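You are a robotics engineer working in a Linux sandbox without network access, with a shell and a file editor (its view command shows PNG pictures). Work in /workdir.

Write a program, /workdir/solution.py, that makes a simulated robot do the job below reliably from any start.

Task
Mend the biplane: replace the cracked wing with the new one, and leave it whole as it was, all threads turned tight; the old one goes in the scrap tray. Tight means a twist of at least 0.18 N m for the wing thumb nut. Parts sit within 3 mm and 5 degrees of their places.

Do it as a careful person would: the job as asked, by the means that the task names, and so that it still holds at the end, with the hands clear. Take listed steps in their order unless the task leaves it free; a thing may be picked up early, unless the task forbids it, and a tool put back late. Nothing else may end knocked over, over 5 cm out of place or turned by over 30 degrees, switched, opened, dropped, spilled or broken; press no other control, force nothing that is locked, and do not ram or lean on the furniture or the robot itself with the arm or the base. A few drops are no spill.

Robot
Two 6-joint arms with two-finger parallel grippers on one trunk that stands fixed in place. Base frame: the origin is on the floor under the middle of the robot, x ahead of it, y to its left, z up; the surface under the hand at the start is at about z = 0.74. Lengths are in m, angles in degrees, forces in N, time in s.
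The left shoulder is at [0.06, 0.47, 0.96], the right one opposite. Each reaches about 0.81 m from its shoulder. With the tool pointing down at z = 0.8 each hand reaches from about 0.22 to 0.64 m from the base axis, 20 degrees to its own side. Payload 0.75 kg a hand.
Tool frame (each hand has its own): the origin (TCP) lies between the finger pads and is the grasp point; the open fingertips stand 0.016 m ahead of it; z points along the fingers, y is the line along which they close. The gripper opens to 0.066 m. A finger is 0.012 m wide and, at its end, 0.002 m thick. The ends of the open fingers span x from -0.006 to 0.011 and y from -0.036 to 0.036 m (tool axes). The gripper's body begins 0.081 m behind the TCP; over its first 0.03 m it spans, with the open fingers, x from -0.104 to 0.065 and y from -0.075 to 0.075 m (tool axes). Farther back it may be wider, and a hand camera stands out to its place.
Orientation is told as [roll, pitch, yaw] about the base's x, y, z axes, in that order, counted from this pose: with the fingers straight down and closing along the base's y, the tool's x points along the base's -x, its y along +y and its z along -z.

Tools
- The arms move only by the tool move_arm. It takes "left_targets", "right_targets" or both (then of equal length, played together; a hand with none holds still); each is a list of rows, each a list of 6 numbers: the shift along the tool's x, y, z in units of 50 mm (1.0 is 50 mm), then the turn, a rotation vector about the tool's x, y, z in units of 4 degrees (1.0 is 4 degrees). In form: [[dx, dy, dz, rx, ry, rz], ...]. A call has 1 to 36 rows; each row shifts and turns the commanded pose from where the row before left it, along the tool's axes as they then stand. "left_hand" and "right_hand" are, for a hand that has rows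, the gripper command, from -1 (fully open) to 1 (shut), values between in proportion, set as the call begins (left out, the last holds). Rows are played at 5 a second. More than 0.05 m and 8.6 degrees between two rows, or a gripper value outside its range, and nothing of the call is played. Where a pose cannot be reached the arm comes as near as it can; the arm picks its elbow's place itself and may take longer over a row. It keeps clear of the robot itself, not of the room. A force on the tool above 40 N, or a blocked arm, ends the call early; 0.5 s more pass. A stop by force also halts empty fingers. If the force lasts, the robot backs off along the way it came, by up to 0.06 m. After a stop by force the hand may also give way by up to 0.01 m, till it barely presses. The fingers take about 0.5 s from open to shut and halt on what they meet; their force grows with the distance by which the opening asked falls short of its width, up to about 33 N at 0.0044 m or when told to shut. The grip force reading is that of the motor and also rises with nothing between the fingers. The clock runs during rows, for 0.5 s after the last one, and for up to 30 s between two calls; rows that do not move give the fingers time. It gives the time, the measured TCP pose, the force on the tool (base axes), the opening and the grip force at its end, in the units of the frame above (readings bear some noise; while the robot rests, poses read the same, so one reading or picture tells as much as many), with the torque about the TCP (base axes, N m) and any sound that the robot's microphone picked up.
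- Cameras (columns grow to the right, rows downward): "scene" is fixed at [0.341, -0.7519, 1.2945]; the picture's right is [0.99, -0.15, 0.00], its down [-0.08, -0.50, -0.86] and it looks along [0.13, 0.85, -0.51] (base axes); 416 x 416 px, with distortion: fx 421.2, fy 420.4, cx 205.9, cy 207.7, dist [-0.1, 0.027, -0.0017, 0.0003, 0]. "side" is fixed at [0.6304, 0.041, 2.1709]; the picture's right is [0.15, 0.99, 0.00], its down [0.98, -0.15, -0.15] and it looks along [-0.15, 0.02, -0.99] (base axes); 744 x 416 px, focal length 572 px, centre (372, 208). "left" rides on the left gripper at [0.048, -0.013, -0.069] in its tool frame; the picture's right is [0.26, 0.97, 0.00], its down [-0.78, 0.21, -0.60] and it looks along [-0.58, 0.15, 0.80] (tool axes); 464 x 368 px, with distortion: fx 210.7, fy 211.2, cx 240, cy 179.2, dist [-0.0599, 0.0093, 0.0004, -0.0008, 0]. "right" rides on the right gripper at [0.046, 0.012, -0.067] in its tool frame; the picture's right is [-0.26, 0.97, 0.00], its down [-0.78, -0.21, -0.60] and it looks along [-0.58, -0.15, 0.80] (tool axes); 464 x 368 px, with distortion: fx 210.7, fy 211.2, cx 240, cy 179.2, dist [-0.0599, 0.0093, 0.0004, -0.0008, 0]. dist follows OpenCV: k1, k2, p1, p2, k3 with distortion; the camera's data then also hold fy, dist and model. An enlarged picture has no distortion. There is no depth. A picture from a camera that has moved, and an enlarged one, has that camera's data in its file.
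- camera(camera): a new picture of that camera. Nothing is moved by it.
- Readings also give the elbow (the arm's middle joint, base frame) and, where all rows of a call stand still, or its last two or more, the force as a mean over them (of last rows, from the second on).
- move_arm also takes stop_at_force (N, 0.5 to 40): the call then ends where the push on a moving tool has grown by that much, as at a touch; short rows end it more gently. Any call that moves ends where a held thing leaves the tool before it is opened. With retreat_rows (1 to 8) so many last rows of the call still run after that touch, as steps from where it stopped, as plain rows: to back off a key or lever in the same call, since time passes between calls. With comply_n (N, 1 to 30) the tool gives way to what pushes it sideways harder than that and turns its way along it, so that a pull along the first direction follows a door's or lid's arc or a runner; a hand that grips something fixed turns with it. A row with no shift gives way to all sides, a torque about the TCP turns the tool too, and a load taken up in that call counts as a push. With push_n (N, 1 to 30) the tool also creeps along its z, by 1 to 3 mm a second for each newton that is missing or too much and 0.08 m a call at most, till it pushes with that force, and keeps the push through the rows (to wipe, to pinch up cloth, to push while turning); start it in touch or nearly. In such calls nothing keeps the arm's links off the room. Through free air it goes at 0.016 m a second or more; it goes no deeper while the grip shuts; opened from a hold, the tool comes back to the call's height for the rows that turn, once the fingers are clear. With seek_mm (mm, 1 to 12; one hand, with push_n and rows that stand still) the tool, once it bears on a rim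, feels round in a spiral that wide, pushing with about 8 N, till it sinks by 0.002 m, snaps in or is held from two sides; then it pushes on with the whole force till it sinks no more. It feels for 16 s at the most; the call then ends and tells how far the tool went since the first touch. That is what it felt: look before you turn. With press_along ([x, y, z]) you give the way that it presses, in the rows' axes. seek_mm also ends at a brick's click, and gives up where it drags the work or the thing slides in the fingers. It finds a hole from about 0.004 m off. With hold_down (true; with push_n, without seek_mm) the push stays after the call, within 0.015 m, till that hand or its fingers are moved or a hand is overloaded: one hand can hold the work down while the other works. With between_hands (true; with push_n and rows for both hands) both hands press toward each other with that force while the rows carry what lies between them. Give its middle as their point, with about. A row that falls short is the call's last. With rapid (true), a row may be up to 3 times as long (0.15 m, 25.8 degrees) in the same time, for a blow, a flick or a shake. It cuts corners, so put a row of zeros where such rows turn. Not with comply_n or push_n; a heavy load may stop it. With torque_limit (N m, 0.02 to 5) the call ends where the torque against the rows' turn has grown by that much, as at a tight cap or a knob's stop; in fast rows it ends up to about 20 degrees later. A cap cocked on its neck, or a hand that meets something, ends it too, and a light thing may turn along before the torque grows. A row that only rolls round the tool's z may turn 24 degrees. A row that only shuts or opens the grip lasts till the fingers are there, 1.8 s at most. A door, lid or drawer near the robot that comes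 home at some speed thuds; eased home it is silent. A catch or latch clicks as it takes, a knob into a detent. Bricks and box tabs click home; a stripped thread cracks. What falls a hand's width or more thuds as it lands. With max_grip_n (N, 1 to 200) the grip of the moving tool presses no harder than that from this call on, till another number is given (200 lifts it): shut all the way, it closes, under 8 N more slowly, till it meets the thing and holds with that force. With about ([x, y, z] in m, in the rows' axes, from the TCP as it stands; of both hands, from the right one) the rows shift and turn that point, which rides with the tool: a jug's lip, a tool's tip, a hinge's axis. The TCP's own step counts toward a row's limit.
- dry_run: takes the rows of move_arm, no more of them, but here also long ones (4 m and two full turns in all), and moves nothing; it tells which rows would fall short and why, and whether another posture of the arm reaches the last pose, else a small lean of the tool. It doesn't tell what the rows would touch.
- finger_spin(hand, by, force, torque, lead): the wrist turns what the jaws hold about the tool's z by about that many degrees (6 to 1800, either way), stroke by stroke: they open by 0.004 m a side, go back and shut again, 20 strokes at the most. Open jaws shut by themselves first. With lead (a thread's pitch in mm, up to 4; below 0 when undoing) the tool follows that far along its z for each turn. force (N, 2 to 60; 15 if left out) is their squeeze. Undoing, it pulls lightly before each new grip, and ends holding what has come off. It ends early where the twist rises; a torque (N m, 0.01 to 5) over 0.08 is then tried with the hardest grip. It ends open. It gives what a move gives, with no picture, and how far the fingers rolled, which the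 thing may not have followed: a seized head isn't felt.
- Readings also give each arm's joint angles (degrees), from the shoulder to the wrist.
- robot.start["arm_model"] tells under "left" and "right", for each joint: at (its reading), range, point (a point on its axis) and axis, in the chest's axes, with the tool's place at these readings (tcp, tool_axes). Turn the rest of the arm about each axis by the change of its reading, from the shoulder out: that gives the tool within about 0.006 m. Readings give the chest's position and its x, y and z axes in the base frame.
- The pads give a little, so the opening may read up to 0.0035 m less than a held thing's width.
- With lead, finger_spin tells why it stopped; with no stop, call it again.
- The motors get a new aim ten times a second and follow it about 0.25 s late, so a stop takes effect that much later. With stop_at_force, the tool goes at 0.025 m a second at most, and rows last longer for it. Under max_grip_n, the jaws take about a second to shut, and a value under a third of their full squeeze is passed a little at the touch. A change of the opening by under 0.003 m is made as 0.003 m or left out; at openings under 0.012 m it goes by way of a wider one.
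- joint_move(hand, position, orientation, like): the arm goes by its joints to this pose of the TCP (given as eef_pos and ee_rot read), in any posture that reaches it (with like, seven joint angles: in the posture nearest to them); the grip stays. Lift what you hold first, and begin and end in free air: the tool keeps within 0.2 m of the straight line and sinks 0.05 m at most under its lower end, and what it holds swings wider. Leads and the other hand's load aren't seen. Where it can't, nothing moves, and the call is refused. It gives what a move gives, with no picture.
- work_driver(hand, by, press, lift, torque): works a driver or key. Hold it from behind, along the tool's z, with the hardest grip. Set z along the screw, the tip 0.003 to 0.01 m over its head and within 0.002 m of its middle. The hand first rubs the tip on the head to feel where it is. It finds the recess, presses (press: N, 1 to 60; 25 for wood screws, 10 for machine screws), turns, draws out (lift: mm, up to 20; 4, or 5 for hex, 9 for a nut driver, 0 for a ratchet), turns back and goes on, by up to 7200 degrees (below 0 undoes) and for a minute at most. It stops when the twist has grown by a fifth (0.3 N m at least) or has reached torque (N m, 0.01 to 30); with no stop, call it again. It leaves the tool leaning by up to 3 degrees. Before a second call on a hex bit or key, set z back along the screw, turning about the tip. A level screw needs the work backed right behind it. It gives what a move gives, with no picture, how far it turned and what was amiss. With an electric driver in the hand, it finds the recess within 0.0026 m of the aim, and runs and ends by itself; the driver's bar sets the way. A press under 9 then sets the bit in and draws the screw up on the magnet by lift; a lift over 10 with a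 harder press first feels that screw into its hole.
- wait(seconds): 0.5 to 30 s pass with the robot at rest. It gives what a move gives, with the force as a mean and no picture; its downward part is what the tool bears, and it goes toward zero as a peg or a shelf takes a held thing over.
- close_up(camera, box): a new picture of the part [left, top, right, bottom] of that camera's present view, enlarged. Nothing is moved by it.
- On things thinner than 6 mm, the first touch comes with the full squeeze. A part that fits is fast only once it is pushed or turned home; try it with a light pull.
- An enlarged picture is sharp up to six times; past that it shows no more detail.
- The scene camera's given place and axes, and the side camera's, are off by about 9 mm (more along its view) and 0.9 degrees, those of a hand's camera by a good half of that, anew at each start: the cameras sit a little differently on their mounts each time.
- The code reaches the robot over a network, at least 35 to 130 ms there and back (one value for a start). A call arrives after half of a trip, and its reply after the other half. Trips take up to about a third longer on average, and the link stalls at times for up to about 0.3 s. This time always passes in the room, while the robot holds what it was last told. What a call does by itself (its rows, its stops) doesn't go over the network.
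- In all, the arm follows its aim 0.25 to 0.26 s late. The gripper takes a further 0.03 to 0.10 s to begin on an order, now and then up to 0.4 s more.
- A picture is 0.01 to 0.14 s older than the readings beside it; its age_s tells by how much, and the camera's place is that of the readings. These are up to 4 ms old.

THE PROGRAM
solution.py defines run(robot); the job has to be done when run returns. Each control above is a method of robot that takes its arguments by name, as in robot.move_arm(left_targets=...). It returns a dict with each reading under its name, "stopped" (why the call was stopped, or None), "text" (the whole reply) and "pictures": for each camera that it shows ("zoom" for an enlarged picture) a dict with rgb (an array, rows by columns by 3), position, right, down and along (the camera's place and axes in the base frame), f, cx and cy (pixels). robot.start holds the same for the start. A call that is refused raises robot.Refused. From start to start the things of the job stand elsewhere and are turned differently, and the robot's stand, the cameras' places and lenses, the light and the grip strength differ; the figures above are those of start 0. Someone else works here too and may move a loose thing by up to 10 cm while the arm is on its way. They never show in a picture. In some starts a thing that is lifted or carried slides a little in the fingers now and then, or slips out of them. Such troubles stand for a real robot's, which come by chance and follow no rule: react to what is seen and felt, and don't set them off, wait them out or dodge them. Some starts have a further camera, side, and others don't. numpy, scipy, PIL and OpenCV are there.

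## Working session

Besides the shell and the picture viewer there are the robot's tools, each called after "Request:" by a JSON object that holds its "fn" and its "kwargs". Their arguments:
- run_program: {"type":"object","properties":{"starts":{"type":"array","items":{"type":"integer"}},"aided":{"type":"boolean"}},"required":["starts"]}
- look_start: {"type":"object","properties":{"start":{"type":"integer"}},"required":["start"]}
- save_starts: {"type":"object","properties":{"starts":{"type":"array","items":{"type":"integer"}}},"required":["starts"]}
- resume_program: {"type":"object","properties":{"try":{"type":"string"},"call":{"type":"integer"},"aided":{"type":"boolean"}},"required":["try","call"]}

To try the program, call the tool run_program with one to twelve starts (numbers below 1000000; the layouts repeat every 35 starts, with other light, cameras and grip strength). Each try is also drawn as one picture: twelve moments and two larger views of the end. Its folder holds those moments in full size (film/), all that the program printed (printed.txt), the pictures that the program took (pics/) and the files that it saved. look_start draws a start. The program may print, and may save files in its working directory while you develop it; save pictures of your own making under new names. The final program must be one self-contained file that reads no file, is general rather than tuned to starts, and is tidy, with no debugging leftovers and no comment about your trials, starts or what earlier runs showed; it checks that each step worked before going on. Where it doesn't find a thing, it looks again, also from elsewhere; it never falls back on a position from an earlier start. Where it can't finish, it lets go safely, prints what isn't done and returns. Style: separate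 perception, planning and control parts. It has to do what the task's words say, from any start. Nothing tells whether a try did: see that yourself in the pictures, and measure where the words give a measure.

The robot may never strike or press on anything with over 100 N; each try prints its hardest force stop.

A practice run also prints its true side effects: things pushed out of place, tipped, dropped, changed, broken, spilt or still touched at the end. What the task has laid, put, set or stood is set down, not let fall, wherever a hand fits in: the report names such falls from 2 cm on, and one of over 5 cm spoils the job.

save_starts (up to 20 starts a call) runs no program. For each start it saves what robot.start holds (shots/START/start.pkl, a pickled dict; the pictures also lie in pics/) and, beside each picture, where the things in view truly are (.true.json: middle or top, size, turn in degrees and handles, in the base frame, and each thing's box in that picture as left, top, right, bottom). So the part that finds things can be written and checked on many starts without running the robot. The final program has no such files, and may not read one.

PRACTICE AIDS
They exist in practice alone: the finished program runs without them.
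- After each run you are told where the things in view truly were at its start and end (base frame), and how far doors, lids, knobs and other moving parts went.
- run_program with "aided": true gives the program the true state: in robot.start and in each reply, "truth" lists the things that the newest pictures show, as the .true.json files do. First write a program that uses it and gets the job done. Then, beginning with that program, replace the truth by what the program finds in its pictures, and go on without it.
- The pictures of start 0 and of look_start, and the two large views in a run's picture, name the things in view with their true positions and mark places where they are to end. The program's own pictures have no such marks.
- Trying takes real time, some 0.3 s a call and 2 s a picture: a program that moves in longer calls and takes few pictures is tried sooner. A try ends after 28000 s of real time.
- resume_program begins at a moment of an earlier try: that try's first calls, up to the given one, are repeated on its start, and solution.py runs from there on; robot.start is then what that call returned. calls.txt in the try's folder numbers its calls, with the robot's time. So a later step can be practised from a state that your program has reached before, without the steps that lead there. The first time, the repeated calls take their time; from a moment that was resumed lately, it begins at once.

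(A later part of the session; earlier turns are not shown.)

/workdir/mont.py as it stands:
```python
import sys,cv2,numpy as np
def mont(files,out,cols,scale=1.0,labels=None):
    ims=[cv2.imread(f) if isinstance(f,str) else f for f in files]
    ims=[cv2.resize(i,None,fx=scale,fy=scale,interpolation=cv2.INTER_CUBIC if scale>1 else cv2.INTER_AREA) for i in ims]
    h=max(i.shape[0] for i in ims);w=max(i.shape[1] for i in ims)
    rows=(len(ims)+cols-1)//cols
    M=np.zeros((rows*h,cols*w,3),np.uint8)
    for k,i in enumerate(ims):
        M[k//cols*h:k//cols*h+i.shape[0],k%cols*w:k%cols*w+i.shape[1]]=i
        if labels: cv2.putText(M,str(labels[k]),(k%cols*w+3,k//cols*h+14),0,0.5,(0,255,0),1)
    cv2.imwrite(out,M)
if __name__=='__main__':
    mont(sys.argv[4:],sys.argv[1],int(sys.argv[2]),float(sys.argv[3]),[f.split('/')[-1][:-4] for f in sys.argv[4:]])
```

```bash
cd /workdir && cat src/g_arm.py src/h_hand.py src/z_dev.py e.py build.sh last.sh
```

```text
# =============================================================================
# Control: kinematics and motion of one hand
# =============================================================================

JOINTS = [0, 1, 3, 4, 5, 6]
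STRAIGHT_ELBOW = np.radians(14.0)


class Kinematics:
    """Forward and inverse kinematics of one arm, from the model that the robot gives."""

    def __init__(self, start, side):
        model = start["arm_model"][side]
        chest = pose(orthonormal(np.array(start["chest axes"], float).T), start["chest position"])
        self.at = np.radians(model["at"])[JOINTS]
        self.limits = np.radians(model["range"])[JOINTS]
        self.points = apply(chest, np.array(model["point"])[JOINTS])
        axes = np.array(model["axis"])[JOINTS] @ chest[:3, :3].T
        self.axes = axes / np.linalg.norm(axes, axis=1)[:, None]
        self.tool = chest @ pose(orthonormal(np.array(model["tool_axes"]).T), model["tcp"])
        self.shoulder = self.points[1]
        self.hand_length = norm(self.tool[:3, 3] - self.points[4])

    def forward(self, joints, with_jacobian=False):
        chain, axes, points = np.eye(4), [], []
        for axis, point, angle in zip(self.axes, self.points, joints - self.at):
            axes.append(chain[:3, :3] @ axis)
            points.append(apply(chain, point))
            rotation = cv2.Rodrigues(axis * angle)[0]
            chain = chain @ pose(rotation, point - rotation @ point)
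        tool = chain @ self.tool
        if not with_jacobian:
            return tool
        return tool, np.vstack([np.cross(axes, tool[:3, 3] - np.array(points)).T, np.transpose(axes)])

    def inverse(self, goal, seed):
        joints = np.array(seed, float)
        for _ in range(40):
            tool, jacobian = self.forward(joints, True)
            error = difference(goal, tool)
            if abs(error).max() < 2e-6:
                break
            step = np.linalg.solve(jacobian.T @ jacobian + 1e-6 * np.eye(6), jacobian.T @ error)
            joints += step * min(1.0, 0.4 / abs(step).max())
            joints[2] = max(joints[2], STRAIGHT_ELBOW)
        return joints

    def posture(self, goal):
        """The elbow-up joint angles for a pose, with the wrist's roll in its range."""
        wrist = goal[:3, 3] - self.hand_length * goal[:3, 2] - self.shoulder
        base = np.arctan2(wrist[1], wrist[0]) * np.sign(self.axes[0, 2])
        seed = np.r_[base, np.radians([25.0, 80.0, 0.0, 75.0, 0.0])]
        tool = self.forward(seed)
        seed[5] = np.radians(yaw_of(inverse(tool) @ goal)) * np.sign(self.axes[5] @ self.tool[:3, 2])
        joints = self.inverse(goal, seed)
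        joints[5] = np.radians(wrap(np.degrees(joints[5])))
        return joints

    def allows(self, joints, margin=0.0):
        slack = np.radians(1.0 + margin)
        inside = (joints > self.limits[:, 0] + slack).all() and (joints < self.limits[:, 1] - slack).all()
        return bool(inside and joints[2] > STRAIGHT_ELBOW + 4 * slack)


class Setback(Exception):
    """A step did not work."""


class Dropped(Setback):
    """A part has left the fingers."""


class Link:
    """The connection to the robot; keeps the newest readings."""

    def __init__(self, robot):
        self.robot, self.start, self.readings = robot, robot.start, robot.start

    def call(self, name, **arguments):
        try:
            reply = getattr(self.robot, name)(**arguments)
        except self.robot.Refused as refusal:
            raise Setback(f"the robot refused {name}: {refusal}")
        if "left_eef_pos" in reply:
            self.readings = reply
        return reply

    def picture(self, camera):
        return View(self.call("camera", camera=camera)["pictures"][camera])


ROW_SHIFT, ROW_TURN = 0.049, np.radians(8.5)
OPEN = 0.066

# How far each joint trails its aim: by friction when it turns, and under the arm's weight.
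FRICTION = np.radians([0.16, 0.8, 0.43, 0.2, 0.17, 0.16])
SAG = np.radians([0.0, -0.5, 0.1, 0.0, -0.17, 0.0])
JOINT_STIFFNESS = 220.0
TAP = np.array([0.0025, 0.0025, 0.006])


class Hand:
    """Moves one tool to true poses, through the errors of its readings and the friction of its joints."""

    def __init__(self, link, world, side):
        self.link, self.world, self.side = link, world, side
        self.arm = Kinematics(link.start, side)
        self.aim = self.read_pose()
        self.sag = SAG.copy()
        self.load, self.load_pose = None, None
        self._joints = (None, None)
        view = View(link.start["pictures"][side])
        self.mount = find_mount(view, self.reading("width"), inverse(self.aim) @ view.given)

    def reading(self, name):
        return self.link.readings[f"{self.side}_{name}"]

    def read_pose(self):
        rotation = Rotation.from_euler("xyz", self.reading("ee_rot"), degrees=True).as_matrix()
        return pose(rotation @ TOOL_DOWN, self.reading("eef_pos"))

    def joints(self):
        if self._joints[0] is not self.link.readings:
            seed = np.radians(self.reading("joint angles"))[JOINTS]
            self._joints = (self.link.readings, self.arm.inverse(self.read_pose(), seed))
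        return self._joints[1]

    def pose(self, errors=None, joints=None):
        """Where the tool truly is, as far as is known."""
        errors = self.world.arm_errors(self.side) if errors is None else errors
        joints = self.joints() if joints is None else joints
        return self.arm.forward(joints + errors[:6]) @ from_vector(errors[6:])

    def miss(self, goal):
        return difference(goal, self.pose())

    def joints_for(self, goal):
        """The joint readings at which the tool truly has this pose."""
        errors = self.world.arm_errors(self.side)
        return self.arm.posture(goal @ inverse(from_vector(errors[6:]))) - errors[:6]

    def reaches(self, goal, margin=0.0):
        joints = self.joints_for(goal)
        return norm(difference(goal, self.pose(joints=joints))) < 1e-3 and self.arm.allows(joints, margin)

    def outward(self, point):
        """The level direction from the shoulder to a point."""
        return turn("z", bearing(point - self.arm.shoulder))[:3, 0]

    def within_reach(self, goal):
        """The pose, drawn toward the shoulder as far as it takes to reach it."""
        for distance in np.arange(0.0, 0.3, 0.01):
            nearer = shift(*-distance * self.outward(goal[:3, 3])) @ goal
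            if self.reaches(nearer, margin=0.5):
                return nearer
        return goal

    def rows(self, aims):
        rows = []
        for aim in aims:
            start, step = self.aim, to_vector(inverse(self.aim) @ aim)
            parts = int(max(norm(step[:3]) / ROW_SHIFT, norm(step[3:]) / ROW_TURN)) + 1
            for k in range(1, parts + 1):
                following = start @ from_vector(step * k / parts)
                row = to_vector(inverse(self.aim) @ following)
                rows.append([float(v) for v in np.r_[row[:3] / 0.05, np.degrees(row[3:]) / 4]])
                self.aim = following
        return rows

    def play(self, rows, **options):
        """Play rows; tells whether they ran to their end."""
        for first in range(0, len(rows), 36):
            try:
                reply = self.link.call("move_arm", **{f"{self.side}_targets": rows[first:first + 36]}, **options)
            except Setback:
                self.aim = self.command(self.joints())
                raise
            cut_short = bool(reply["stopped"]) or "out of reach" in reply["text"]
            if cut_short:
                trace("CUT", reply["stopped"], extra(reply))  #DEV
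                self.aim = self.command(self.joints())
            if self.load and self.reading("width") < self.load.width - 8 * MM:
                raise Dropped(f"the {self.load.name} slipped out of the fingers")
            if cut_short:
                return False
        return True

    def command(self, joints, directions=0.0):
        """The aim that brings the joints to these angles when they turn in these directions."""
        return self.arm.forward(joints + self.sag + FRICTION * directions)

    def path(self, target, step):
        """Joint angles along a straight line of the tool."""
        start = self.joints()
        ends = [self.arm.forward(joints)[:3, 3] for joints in (start, target)]
        turns = [self.arm.forward(start + (target - start) * t) for t in np.linspace(0, 1, 5)]
        angle = sum(norm(difference(a, b)[3:]) for a, b in zip(turns, turns[1:]))
        count = int(max(norm(ends[1] - ends[0]) / step, angle / np.radians(7.5))) + 1
        path = []
        for t in np.arange(count + 1) / count:
            blend = start + (target - start) * t
            path.append(self.arm.inverse(pose(self.arm.forward(blend)[:3, :3], ends[0] * (1 - t) + ends[1] * t), blend))
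        return path

    def move(self, goal, step=0.03, free=True):
        """Go straight to a pose. A move that is not `free` may end against something."""
        if not self.reaches(goal):
            raise Setback(f"the {self.side} hand does not reach {goal[:3, 3].round(3)}")
        path = self.path(self.joints_for(goal), step)
        directions = [np.clip((b - a) * (len(path) - 1) / np.radians(0.15), -1, 1) for a, b in zip(path, path[1:])]
        aims = [self.command(joints, way) for joints, way in zip(path[1:], directions)]
        complete = self.play(self.rows(aims + [aims[-1], self.command(path[-1])]))
        trace("move", self.side, goal[:3, 3] * 1000, self.miss(goal) * S6, self.reading("ft_force"))  #DEV
        if not complete or norm(self.miss(goal)[:3]) > 0.02:
            raise Setback(f"the {self.side} hand was held up on its way")
        if free:
            moved = abs(path[-1] - path[0]) > np.radians(1.0)
            self.sag += 0.3 * moved * np.clip(path[-1] - self.joints(), -0.01, 0.01)
            self.sag = np.clip(self.sag, SAG - np.radians(0.7), SAG + np.radians(0.7))

    def servo(self, goal, tolerance=0.4 * MM, rise=1.5 * MM, twist=0.8, tries=14):
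        """Tap the arm through its joints' friction till the tool is at the goal; tells whether it got there."""
        axes = turn("z", bearing(goal[:3, 3] - self.arm.shoulder))[:3, :3]
        limits = np.array([tolerance, tolerance, rise])
        strength, before = np.ones(3), None
        for count in range(tries):
            miss = self.miss(goal)
            error = miss[:3] @ axes
            off = abs(error) > limits
            twisted = abs(miss[3:]).max() > np.radians(twist)
            if not off.any() and not twisted:
                trace("servo", count, miss * S6)  #DEV
                return True
            if twisted or (abs(error) > limits + (2 * MM, 2 * MM, MM)).any():
                self.move(goal, free=False)
                before = None
                continue
            if before is not None:
                progress = (before - error) * np.sign(before) / np.maximum(abs(before), 1e-6)
                change = np.where(progress < 0.3, 1.25, np.where(progress > 1.5, 0.75, 1.0))
                strength *= np.where(abs(before) > limits, change, 1.0)
            tap = off * np.sign(error) * np.minimum((TAP + 1.5 * abs(error)) * strength, 3 * TAP)
            centre = self.command(self.joints())
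            self.play(self.rows([shift(*(axes @ tap)) @ centre, centre]))
            before = error
        trace("servo FAILED", self.miss(goal) * S6)  #DEV
        return False

    def dip(self, depth):
        """Sink by the shoulder alone, which keeps the tool from straying sideways; it gives way to what it meets."""
        joints = self.joints()
        shoulder = np.eye(6)[1]
        angle = -depth / self.arm.forward(joints, True)[1][2, 1]
        aims = [self.command(joints + shoulder * angle * t, shoulder * np.sign(angle)) for t in (0.0, 0.25, 0.5, 0.75, 1.0, 1.0)]
        self.play(self.rows(aims))

    def press(self, joints, force):
        """Lean straight down with about this force, from the posture of these joint angles."""
        _, jacobian = self.arm.forward(joints, True)
        lean = -jacobian[2] * force / JOINT_STIFFNESS * (0, 1, 1, 0, 0, 0)
        start = self.arm.inverse(self.aim, joints)
        self.play(self.rows([self.arm.forward(start + (joints + self.sag + lean - start) * t) for t in (1 / 3, 2 / 3, 1)]))

    def roll(self, degrees, rate=23.5, **options):
        """Turn the tool about its own axis, by `rate` degrees a row; tells whether it turned all the way."""
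        count = int(abs(degrees) / rate) + 1
        self.aim = self.aim @ turn("z", degrees)
        return self.play([[0.0, 0.0, 0.0, 0.0, 0.0, degrees / count / 4]] * count, **options)

    def set_grip(self, width):
        self.play([[0.0] * 6], **{f"{self.side}_hand": float(np.clip(1 - 2 * width / OPEN, -1, 1))})


import pickle, sys, time
np.set_printoptions(precision=2, suppress=True, linewidth=200)
S6=np.array([1000,1000,1000,57.3,57.3,57.3])
LOG = []; BASE=[0]; TRUTH = {}
OUT = open('out.txt', 'w')
def trace(*a): print(len(LOG)+BASE[0], *a, file=OUT, flush=True)
_call = Link.call
def _logged(self, name, **k):
    r = _call(self, name, **k)
    LOG.append((len(LOG) + 1+BASE[0], name, k, dict(r), {a: b for a, b in self.readings.items() if a != 'pictures'}))
    for t in r.get('truth') or []:
        if 'centre' in t: TRUTH[t['name']] = t
    x=extra(r) if name=='move_arm' else ''
    if 'sound' in x.lower() or 'heard' in x.lower(): trace('TEXT',x)
    return r
Link.call = _logged
def truth(name):
    t = TRUTH[name]; return flat(t['centre'][0], t['centre'][1], t['foot_top_z'][1], t['yaw'])
def extra(r):
    return ' | '.join(l for l in r['text'].split('\n') if not l.startswith(('left_', 'right_', 'chest', 'time', 'left joints', 'right joints')))
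def tt(*names): trace('   truth',[(n,TRUTH[n]['centre'],TRUTH[n]['yaw'],TRUTH[n]['tilt']) for n in names or TRUTH if n in TRUTH])
def show(h, t=''):
    r = h.link.readings; s = h.side
    trace(t, 't', r['time'], r[s+'_eef_pos'], r[s+'_ee_rot'], 'F', r[s+'_ft_force'], 'T', r[s+'_torque'], 'w', r[s+'_width'], r[s+'_finger_force'], r['stopped'] or '')
def run(robot):
    for t in robot.start.get('truth', []):
        if 'centre' in t: TRUTH[t['name']] = t
    try: experiment(robot)
    except Exception:
        import traceback; trace(traceback.format_exc()); print('EXC')
    finally: pickle.dump((robot.start, LOG), open('log.pkl', 'wb'))
def experiment(robot):
    link=Link(robot);K=Kit();W=Map([K.plane,K.tray]+K.parts);L,R=Hand(link,W,'left'),Hand(link,W,'right')
    def up(h): h.move(h.within_reach(at_height(h.pose(),max(1.05,h.pose()[2,3]))))
    up(R);R.move(down(.30,-.30,1.08,0));link.picture('right');R.move(down(.33,-.30,1.08,0,-22));link.picture('right');R.move(down(.30,-.50,1.08,0));link.picture('right')
    up(L)
    for g in (down(.28,.10,1.08,0),down(.31,.10,1.08,0,-22),down(.31,.48,1.08,0,-22),down(.28,.48,1.08,0)):
        L.move(L.within_reach(g));link.picture('left')
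    link.picture('scene')
    U=truth('upper wing');P=flat(U[0,3],U[1,3],.95,wrap(yaw_of(U),180))
    L.move(L.within_reach(P@down(0,0,.1,0)));L.move(L.within_reach(P@down(0,0,0,0)));link.picture('left')
    L.move(L.within_reach(P@down(0,0,-.03,-50)));link.picture('left')
    if 'new wing' in TRUTH:
        U=truth('new wing');P=flat(U[0,3],U[1,3],.93,wrap(yaw_of(U),180));L.move(L.within_reach(P@down(0,0,0,0)));L.move(L.within_reach(P@down(0.028,0,-.07,0)));link.picture('left')
cat src/[a-z]_*.py blob.txt e.py > solution.py
d=$(ls -d runs/* | tail -1); n=${d%%_*}; for x in ${n}_*; do echo "== $x"; cat $x/out.txt; done
```

```bash
cd /workdir && cat an.py t19.py lg.py blob.py t14.py; ls old old/*; ls runs
```

```text
import pickle,sys,glob,os,numpy as np
src=''.join(open(f).read() for f in sorted(glob.glob('src/[a-y]_*.py')))
exec(compile(src,'all','exec'))
np.set_printoptions(precision=2, suppress=True, linewidth=200)
from mont import mont
S6=np.array([1000,1000,1000,57.3,57.3,57.3])
def bgr(v): return v.rgb[...,::-1].astype(np.uint8).copy()
def draw(v,items,k=2,crop=None):
    im=cv2.resize(bgr(v),None,fx=k,fy=k,interpolation=cv2.INTER_CUBIC)
    for shape,placed,screens in items:
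        if screens is not None: v.screens=screens
        E=shape.edges(inverse(placed)[:3,3]);P=apply(placed,E[:,:3]);sh=v.shows(P);px,nm,fo=find_edges(v,E,placed,2,.7);U=v.project(P)
        ok=fo&(abs(((U-px)*nm).sum(1))<.8)
        for u,s,o in zip(U,sh,ok): cv2.circle(im,(int((u[0]+.5)*k),int((u[1]+.5)*k)),1,(255,0,255) if not s else (0,255,0) if o else (0,0,255),-1)
    return im if crop is None else im[crop[1]*k:crop[3]*k,crop[0]*k:crop[2]*k]
def trace(*a):
    if VERBOSE[0]: print(*a)
VERBOSE=[True]
def extra(r): return ''
class FR: pass
def loadrun(d):
    st,L=pickle.load(open(glob.glob(f'runs/{d}')[0]+'/log.pkl','rb')); r=FR(); r.start=st
    T={}
    for x in [st]+[l[3] for l in L]:
        for t in x.get('truth') or []:
            if 'centre' in t: T.setdefault(t['name'],t)
    return Link(r),L,T
def tpose(t): return flat(t['centre'][0], t['centre'][1], t['foot_top_z'][1], t['yaw'])
def pics(L): return [(n,k['camera'],View(r['pictures'][k['camera']]),rd) for n,name,k,r,rd in L if name=='camera']
def snap(h,v,rd):
    h.link.readings=rd;h.link.picture=lambda c:v;return Snapshot(h)
from an import *
import time
ims=[];VERBOSE[0]=len(sys.argv)>1
for s in ([int(a) for a in sys.argv[1:]] or range(35,47)):
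    link,L,T=loadrun(f'017_start{s}');K=Kit();W=Map(K.things);H={x:Hand(link,W,x) for x in SIDES};E=Eyes(K,W)
    for p in K.mounted(): W.put(p,np.eye(4),.0003,2.);W.forget(p)
    A=[snap(H[c],v,rd) for n,c,v,rd in pics(L) if c!='scene'];S=A[:7];t0=time.time();o=f'{s}'
    for th,nm in((K.new_wing,'new wing'),(K.plane,'upper wing'),(K.tray,'scrap tray')):
        ok=E.locate(S,th);p=W.place(th);P=tpose(T[nm])
        o+=f' | {nm}: {ok} {norm(p[:2,3]-P[:2,3])*1000:.0f},{wrap(yaw_of(p)-yaw_of(P),th.shape.symmetry):.0f}'
    W.known+=K.mounted()
    for x in S: o+=' '+''.join('x' if E.sight_any(x,t) else '.' for t in (K.new_wing,K.plane,K.tray))
    o+=' close '+''.join('x' if E.sight(x,t) else '.' for x,t in((A[7],K.upper_wing),(A[7],K.plane),(A[8],K.upper_wing),(A[8],K.plane),(A[-1],K.new_wing)))
    print(o,round(time.time()-t0,1))
    Hh=E.table_heights(S[3:]);im=np.zeros(Hh.shape+(3,),np.uint8);im[Hh==0]=(80,110,150);im[Hh>.1]=255
    ims.append(im[::-1,::-1])
mont(ims,'tmp/m.png',4)
import pickle,sys,glob
d=sys.argv[1]; a,b=int(sys.argv[2]),int(sys.argv[3]); s=sys.argv[4] if len(sys.argv)>4 else 'left'
st,L=pickle.load(open(glob.glob(f'runs/{d}*')[0]+'/log.pkl','rb'))
for n,name,k,r,rd in L[a-1:b]:
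    kk={x:(len(v) if x.endswith('targets') else v) for x,v in k.items()}
    if name in('camera','close_up'): print(n,name,kk);continue
    print(n,name,kk,r['time'],r[s+'_eef_pos'],r[s+'_ee_rot'],'F',r[s+'_ft_force'],'T',r[s+'_torque'],r[s+'_width'],r['stopped'] or '',' | '.join(l for l in r['text'].split('\n') if not l.startswith(('left_', 'right_', 'chest', 'time', 'left joints', 'right joints'))))
import sys,pickle,base64,zlib
c=pickle.load(open(sys.argv[1],'rb'));c['start'].pop('pictures',None)
open('blob.txt','w').write('BLOB=%r\n'%base64.b64encode(zlib.compress(pickle.dumps(c))).decode());print('call',c['call'])
import json,glob,numpy as np,pickle
def things(i):
    T={}
    for f in glob.glob(f'shots/{i}/pics/*.true.json'):
        for t in json.load(open(f))['things']:
            if 'centre' in t: T[t['name']]=t
    return T
if __name__=='__main__':
  names=set()
  for i in range(35):
    T=things(i);names|=set(T)
    st=pickle.load(open(f'shots/{i}/start.pkl','rb'))
    S=np.array([.06,.47]);u=T['upper wing'];p=np.array(u['centre'][:2]);n=T.get('new wing');L=[t for k,t in T.items() if 'leaf' in k or 'sheet' in k or 'card' in k]
    s=f"{i:2d} stud {p} yaw {u['yaw']:5.0f} d {np.linalg.norm(p-S):.3f}"
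    if n:
        q=np.array(n['centre'][:2]);r=q-S;s+=f" new {q} d {np.linalg.norm(r):.3f} ang {(n['yaw']-np.degrees(np.arctan2(r[1],r[0]))+90)%180-90:4.0f}"
    for l in L[:1]:
        a=np.radians(l['yaw']);R=np.array([[np.cos(a),np.sin(a)],[-np.sin(a),np.cos(a)]])
        f=lambda p:np.linalg.norm(np.maximum(abs(R@(p-l['centre'][:2]))-np.array(l['size'][:2])/2,0))
        s+=f" leaf {l['centre'][:2]} {l['yaw']:4.0f} gap {f(p):.3f} {f(q) if n else 0:.3f}"
    t=T.get('scrap tray');s+=f" tray {t['centre'][:2] if t else ''} z0 {T['biplane fuselage']['foot_top_z'][0]} L{np.round(st['left_eef_pos'],2)} R{np.round(st['right_eef_pos'],2)}"
    print(s)
  print(names)
old/an1.py

old:
an1.py
src1

old/src1:
a_geometry.py
b_vision0.py
c_map.py
d_arm0.py
e_hand0.py
z_dev.py
003_start0
004_start0
005_start0
005_start1
005_start2
005_start3
006_start0
007_start0
007_start16
007_start6
008_start0
008_start16
008_start6
009_start0
010_start0
010_start16
011_start0
011_start16
012_start0
012_start16
013_start0
014_start0
015_start0
016_start0
017_start35
017_start36
017_start37
017_start38
017_start39
017_start40
017_start41
017_start42
017_start43
017_start44
017_start45
017_start46
```

View /workdir/tmp/m.png

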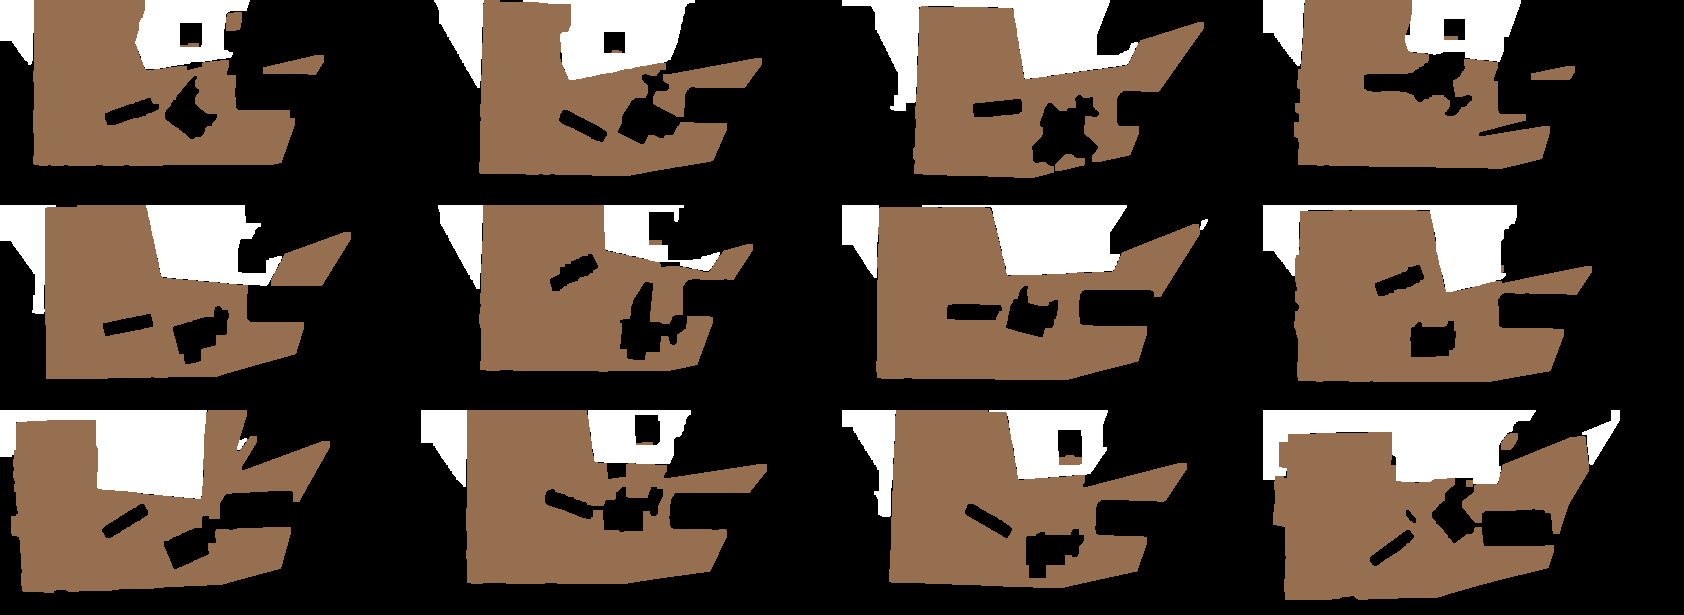

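View /workdir/start0/pics/000_scene.png

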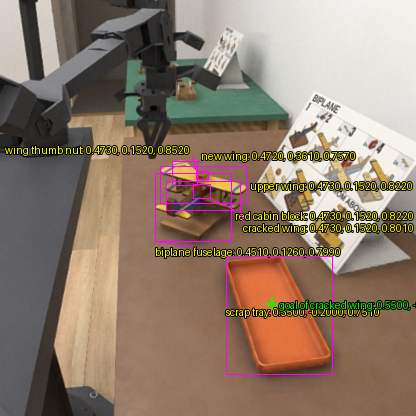

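```bash
cd /workdir && python3 t14.py; cat old/src1/z_dev.py; cat runs/016_start0/out.txt | head -5; ls runs/016_start0
```

```text
 0 stud [0.473 0.152] yaw   140 d 0.521 new [0.472 0.361] d 0.426 ang  -57 tray [0.55, -0.2] z0 0.74 L[0.38 0.31 1.03] R[ 0.35 -0.03  1.01]
 1 stud [0.419 0.028] yaw  -114 d 0.569 new [0.411 0.241] d 0.419 ang  -83 tray [0.5, -0.3] z0 0.74 L[0.26 0.12 1.08] R[ 0.33 -0.12  0.99]
 2 stud [0.371 0.02 ] yaw  -131 d 0.547 new [0.482 0.268] d 0.468 ang  -57 leaf [0.748, -0.031]  -80 gap 0.266 0.173 tray [0.5, -0.35] z0 0.74 L[0.38 0.17 0.99] R[ 0.32 -0.16  1.03]
 3 stud [0.566 0.166] yaw   128 d 0.590 new [0.588 0.382] d 0.535 ang  -79 tray [0.55, -0.2] z0 0.74 L[0.34 0.25 1.09] R[ 0.35 -0.04  0.99]
 4 stud [0.377 0.125] yaw  -166 d 0.469 new [0.424 0.362] d 0.380 ang  -62 tray [0.5, -0.25] z0 0.74 L[0.29 0.2  1.11] R[ 0.29 -0.02  1.05]
 5 stud [0.407 0.03 ] yaw   175 d 0.560 new [0.638 0.277] d 0.609 ang  -43 tray [0.55, -0.3] z0 0.74 L[0.33 0.14 1.01] R[ 0.32 -0.15  1.04]
 6 stud [0.466 0.167] yaw   166 d 0.507 new [0.477 0.364] d 0.430 ang  -76 leaf [0.743, 0.019]  -87 gap 0.172 0.212 tray [0.5, -0.2] z0 0.74 L[0.31 0.28 1.08] R[ 0.35 -0.01  0.99]
 7 stud [0.373 0.24 ] yaw  -178 d 0.388 new [0.606 0.336] d 0.562 ang  -55 leaf [0.722, -0.035]  -76 gap 0.225 0.178 tray [0.5, -0.2] z0 0.74 L[0.42 0.39 1.07] R[ 0.35 -0.01  0.99]
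 8 stud [0.362 0.155] yaw  -160 d 0.436 new [0.477 0.371] d 0.429 ang  -48 tray [0.5, -0.15] z0 0.74 L[0.31 0.32 1.11] R[ 0.35 -0.01  0.99]
 9 stud [0.491 0.097] yaw   179 d 0.570 new [0.524 0.29 ] d 0.498 ang  -89 tray [0.5, -0.25] z0 0.74 L[0.36 0.21 1.04] R[ 0.34 -0.08  1.02]
10 stud [0.368 0.106] yaw  -178 d 0.477 new [0.471 0.311] d 0.441 ang   83 tray [0.5, -0.25] z0 0.74 L[0.31 0.17 1.07] R[ 0.35 -0.05  1.01]
11 stud [0.499 0.137] yaw   127 d 0.551 new [0.363 0.363] d 0.321 ang  -36 leaf [0.748, 0.121]  -91 gap 0.153 0.294 tray [0.45, -0.15] z0 0.74 L[0.35 0.23 1.02] R[ 0.35 -0.04  1.01]
12 stud [0.439 0.156] yaw  -143 d 0.492 new [0.326 0.412] d 0.272 ang  -40 leaf [0.691, 0.067]  -87 gap 0.150 0.293 tray [0.45, -0.15] z0 0.74 L[0.36 0.3  1.07] R[ 0.35 -0.05  0.99]
13 stud [0.435 0.176] yaw   122 d 0.477 new [0.463 0.431] d 0.405 ang  -54 leaf [0.709, 0.219]  -93 gap 0.175 0.160 tray [0.5, -0.15] z0 0.74 L[0.32 0.27 1.11] R[ 0.35 -0.    0.99]
14 stud [0.394 0.25 ] yaw   173 d 0.400 new [0.612 0.298] d 0.578 ang  -84 tray [0.5, -0.25] z0 0.74 L[0.34 0.32 1.03] R[0.29 0.02 0.99]
15 stud [0.455 0.171] yaw  -170 d 0.495 new [0.39  0.402] d 0.337 ang  -80 leaf [0.76, 0.025]  -89 gap 0.206 0.318 tray [0.5, -0.2] z0 0.74 L[0.41 0.43 1.01] R[ 0.35 -0.03  0.99]
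16 stud [0.439 0.102] yaw   175 d 0.528 new [0.503 0.344] d 0.461 ang  -63 tray [0.5, -0.25] z0 0.74 L[0.35 0.28 1.03] R[ 0.35 -0.06  0.99]
17 stud [ 0.408 -0.002] yaw  -143 d 0.586 new [0.491 0.239] d 0.489 ang  -32 leaf [0.738, 0.058]  -78 gap 0.239 0.109 tray [0.5, -0.3] z0 0.74 L[0.37 0.19 1.02] R[ 0.32 -0.16  1.09]
18 stud [0.388 0.057] yaw  -150 d 0.527 new [0.467 0.3  ] d 0.441 ang  -32 tray [0.5, -0.25] z0 0.74 L[0.32 0.15 1.02] R[ 0.34 -0.09  1.01]
19 stud [0.393 0.055] yaw  -172 d 0.532 new [0.391 0.318] d 0.364 ang  -60 tray [0.5, -0.25] z0 0.74 L[0.38 0.17 0.99] R[ 0.34 -0.08  1.01]
20 stud [0.513 0.098] yaw   165 d 0.586 new [0.387 0.359] d 0.345 ang  -87 tray [0.5, -0.25] z0 0.74 L[0.34 0.25 1.09] R[ 0.33 -0.11  0.99]
21 stud [0.4   0.137] yaw   176 d 0.476 new [0.49  0.397] d 0.436 ang  -46 leaf [0.709, 0.218]  -85 gap 0.218 0.106 tray [0.55, -0.2] z0 0.74 L[0.33 0.3  1.07] R[ 0.35 -0.03  0.99]
22 stud [0.4   0.089] yaw   151 d 0.511 new [0.396 0.314] d 0.370 ang  -53 leaf [0.657, 0.141]  -95 gap 0.155 0.179 tray [0.5, -0.25] z0 0.74 L[0.31 0.17 1.06] R[ 0.28 -0.08  1.06]
23 stud [0.406 0.047] yaw   177 d 0.546 new [0.445 0.268] d 0.435 ang   87 leaf [0.739, -0.055]  -91 gap 0.238 0.230 tray [0.5, -0.3] z0 0.74 L[0.3  0.19 1.11] R[ 0.33 -0.12  1.01]
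24 stud [0.402 0.025] yaw   172 d 0.561 new [0.407 0.283] d 0.394 ang  -50 leaf [0.706, -0.038]  -84 gap 0.199 0.218 tray [0.5, -0.3] z0 0.74 L[0.26 0.13 1.07] R[ 0.33 -0.11  1.01]
25 stud [0.421 0.168] yaw   178 d 0.471 new [0.446 0.378] d 0.397 ang  -66 leaf [0.661, 0.193]  -86 gap 0.145 0.105 tray [0.45, -0.2] z0 0.74 L[0.44 0.32 1.03] R[ 0.35 -0.05  1.03]
26 stud [0.393 0.044] yaw   143 d 0.541 new [0.51  0.256] d 0.498 ang  -42 tray [0.5, -0.25] z0 0.74 L[0.35 0.23 1.05] R[ 0.27 -0.09  1.07]
27 stud [0.427 0.01 ] yaw  -154 d 0.588 new [0.337 0.234] d 0.364 ang  -86 leaf [0.704, -0.123]  -81 gap 0.156 0.290 tray [0.45, -0.3] z0 0.74 L[0.33 0.14 0.99] R[ 0.31 -0.17  1.05]
28 stud [0.378 0.024] yaw  -151 d 0.548 new [0.307 0.31 ] d 0.294 ang  -64 leaf [0.643, 0.026]  -86 gap 0.168 0.239 tray [0.4, -0.3] z0 0.74 L[0.33 0.13 1.05] R[ 0.34 -0.1   0.99]
29 stud [0.442 0.098] yaw  -144 d 0.533 new [0.48  0.346] d 0.438 ang  -78 tray [0.55, -0.25] z0 0.74 L[0.35 0.23 1.08] R[ 0.27 -0.09  1.05]
30 stud [ 0.443 -0.051] yaw  -166 d 0.647 new [0.563 0.216] d 0.563 ang  -67 tray [0.6, -0.35] z0 0.74 L[0.28 0.08 1.07] R[ 0.44 -0.31  1.03]
31 stud [0.375 0.209] yaw  -178 d 0.409 new [0.523 0.346] d 0.479 ang  -86 leaf [0.711, 0.161]  -84 gap 0.233 0.071 tray [0.5, -0.2] z0 0.74 L[0.31 0.37 1.02] R[ 0.35 -0.    0.99]
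32 stud [0.454 0.07 ] yaw  -178 d 0.561 new [0.434 0.258] d 0.430 ang  -85 leaf [0.707, -0.066]  -86 gap 0.146 0.202 tray [0.45, -0.3] z0 0.74 L[0.3  0.18 1.09] R[ 0.33 -0.13  1.05]
33 stud [0.412 0.054] yaw   179 d 0.545 new [0.567 0.212] d 0.569 ang  -53 tray [0.55, -0.3] z0 0.74 L[0.33 0.14 1.04] R[ 0.32 -0.14  1.04]
34 stud [0.456 0.029] yaw   137 d 0.593 new [0.412 0.252] d 0.414 ang  -41 leaf [0.722, 0.02]  -84 gap 0.167 0.195 tray [0.45, -0.3] z0 0.74 L[0.36 0.2  1.01] R[ 0.33 -0.13  0.99]
{'wing rest', 'upper wing', 'cracked wing', 'biplane fuselage', 'leaflet', 'scrap tray', 'new wing', 'red cabin block', 'wing thumb nut'}
import pickle, sys, time
np.set_printoptions(precision=2, suppress=True, linewidth=200)
LOG = []
OUT = open('out.txt', 'w')
def say(*a): print(*a, file=OUT, flush=True)
_call = Link.call
def _logged(self, name, **k):
    r = _call(self, name, **k)
    LOG.append((len(LOG) + 1, name, k, dict(r), {a: b for a, b in self.readings.items() if a != 'pictures'}))
    if r.get('truth'):
        for t in r['truth']:
            if 'centre' in t: TRUTH[t['name']] = t
    return r
Link.call = _logged
TRUTH = {}
def truth(name):
    t = TRUTH[name]; return flat(t['centre'][0], t['centre'][1], t['foot_top_z'][1], t['yaw'])
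def show(h, t=''):
    r = h.link.readings; s = h.side
    say(len(LOG), t, 't', r['time'], r[s+'_eef_pos'], r[s+'_ee_rot'], 'F', r[s+'_ft_force'], 'T', r[s+'_torque'], 'w', r[s+'_width'], r[s+'_finger_force'], r['stopped'] or '')
def extra(r):
    return ' | '.join(l for l in r['text'].split('\n') if not l.startswith(('left_', 'right_', 'chest', 'time', 'left joints', 'right joints')))
def run(robot):
    for t in robot.start.get('truth', []):
        if 'centre' in t: TRUTH[t['name']] = t
    try: experiment(robot)
    except Exception:
        import traceback; say(traceback.format_exc()); print('EXC')
    finally: pickle.dump((robot.start, LOG), open('log.pkl', 'wb'))
MM=np.array([1000,1000,1000,57.3,57.3,57.3])
def sight(h,name,E,z,wide=False):
    v=h.link.picture(h.side); g=h.world.seen_from(h,name,z)
    if wide: g=search_edges(v,E,g,grid(.025,.002,(-.01,0,.01)),np.arange(-6,7,2.))
    f=fit_edges([v],E,g,[.02]*3+[.1]*3)
    if f.share<.55:
        g=search_edges(v,E,g,grid(.008,.002),np.arange(-90,90,3.));f=fit_edges([v],E,g,[.02]*3+[.1]*3);h.world.loosen(name,.05);say('  lost',f.share)
        if f.share<.55: return f
    inn,chi=h.world.update(h,name,z,f)
    say('  sight',name,f.matched,f.visible,'inn',inn*MM,'chi',round(chi,1),'err',np.degrees(h.world.arm_errors(h.side)[:6]))
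    return f
def go(h,g,tag='',**k):
    r=h.move(g,**k); say(len(LOG),'go',tag,'t',r['time'],'miss',h.miss(g)*MM,'F',h.reading('ft_force'),'w',h.reading('width'),r['stopped'] or '', 'REACH' if 'out of reach' in r['text'] else ''); return r
def tell(link,*names):
    link.picture('side')
    say('  truth',[(n,TRUTH[n]['centre'],TRUTH[n]['yaw'],TRUTH[n]['tilt']) for n in names])
def sv(h,g,tag='',**k):
    n=len(LOG);ok=h.servo(g,**k); say(len(LOG),'servo',tag,ok,len(LOG)-n,'t',h.link.readings['time'],'miss',h.miss(g)*MM,'sag',np.degrees(h.sag)); return ok
def tt(*names): say('   truth',[(n,TRUTH[n]['centre'],TRUTH[n]['yaw'],TRUTH[n]['tilt']) for n in names])
def checkpoint(tag,W,*hands,**more):
    pickle.dump(dict(call=len(LOG)+BASE[0],W=W.__dict__,hands=[{k:v for k,v in h.__dict__.items() if k not in('link','world','arm','_joints')} for h in hands],start={k:v for k,v in hands[0].link.start.items()},truth=TRUTH,more=more),open(f'ck_{tag}.pkl','wb'))
    say('CHECKPOINT',tag,len(LOG)+BASE[0])
BASE=[0]
def restore(robot,blob):
    import base64,zlib
    c=pickle.loads(zlib.decompress(base64.b64decode(blob)));link=Link(robot);link.start=c['start'];BASE[0]=c['call']
    W=Map();W.__dict__.update(c['W']);hs=[]
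    for k,v in c['truth'].items(): TRUTH.setdefault(k,v)
    for d in c['hands']:
        h=Hand.__new__(Hand);h.__dict__.update(d);h.link=link;h.world=W;h.arm=Kinematics(link.start,h.side);h._joints=(None,None);hs.append(h)
    return link,W,hs,c['more']
1 go  t 3.5 miss [-1.2   1.8  -0.1  -0.14 -0.01  0.  ] F [3.6, -3.7, 1.7] w 0.0661  
2 go  t 4.9 miss [-0.7   1.3   0.5   0.05  0.22 -0.  ] F [4.6, -4.0, 0.7] w 0.0661  
  sight plane 147 157 inn [-4.55  7.01  0.56  0.38  2.79  1.43] chi 1.7 err [-0.02 -0.05  0.28 -0.37  2.28 -0.02]
4 go  t 8.3 miss [-0.8   0.16  2.6  -0.15 -0.27  0.01] F [12.4, -9.2, 1.4] w 0.0661  
  sight plane 127 146 inn [-1.18  0.67 -0.62 -0.25  0.5   0.04] chi 1.5 err [-0.02  0.02  0.13 -0.38  2.59 -0.46]
calls.txt
ck_a.pkl
film
film.png
log.pkl
out.txt
pics
printed.txt
solution.py
```

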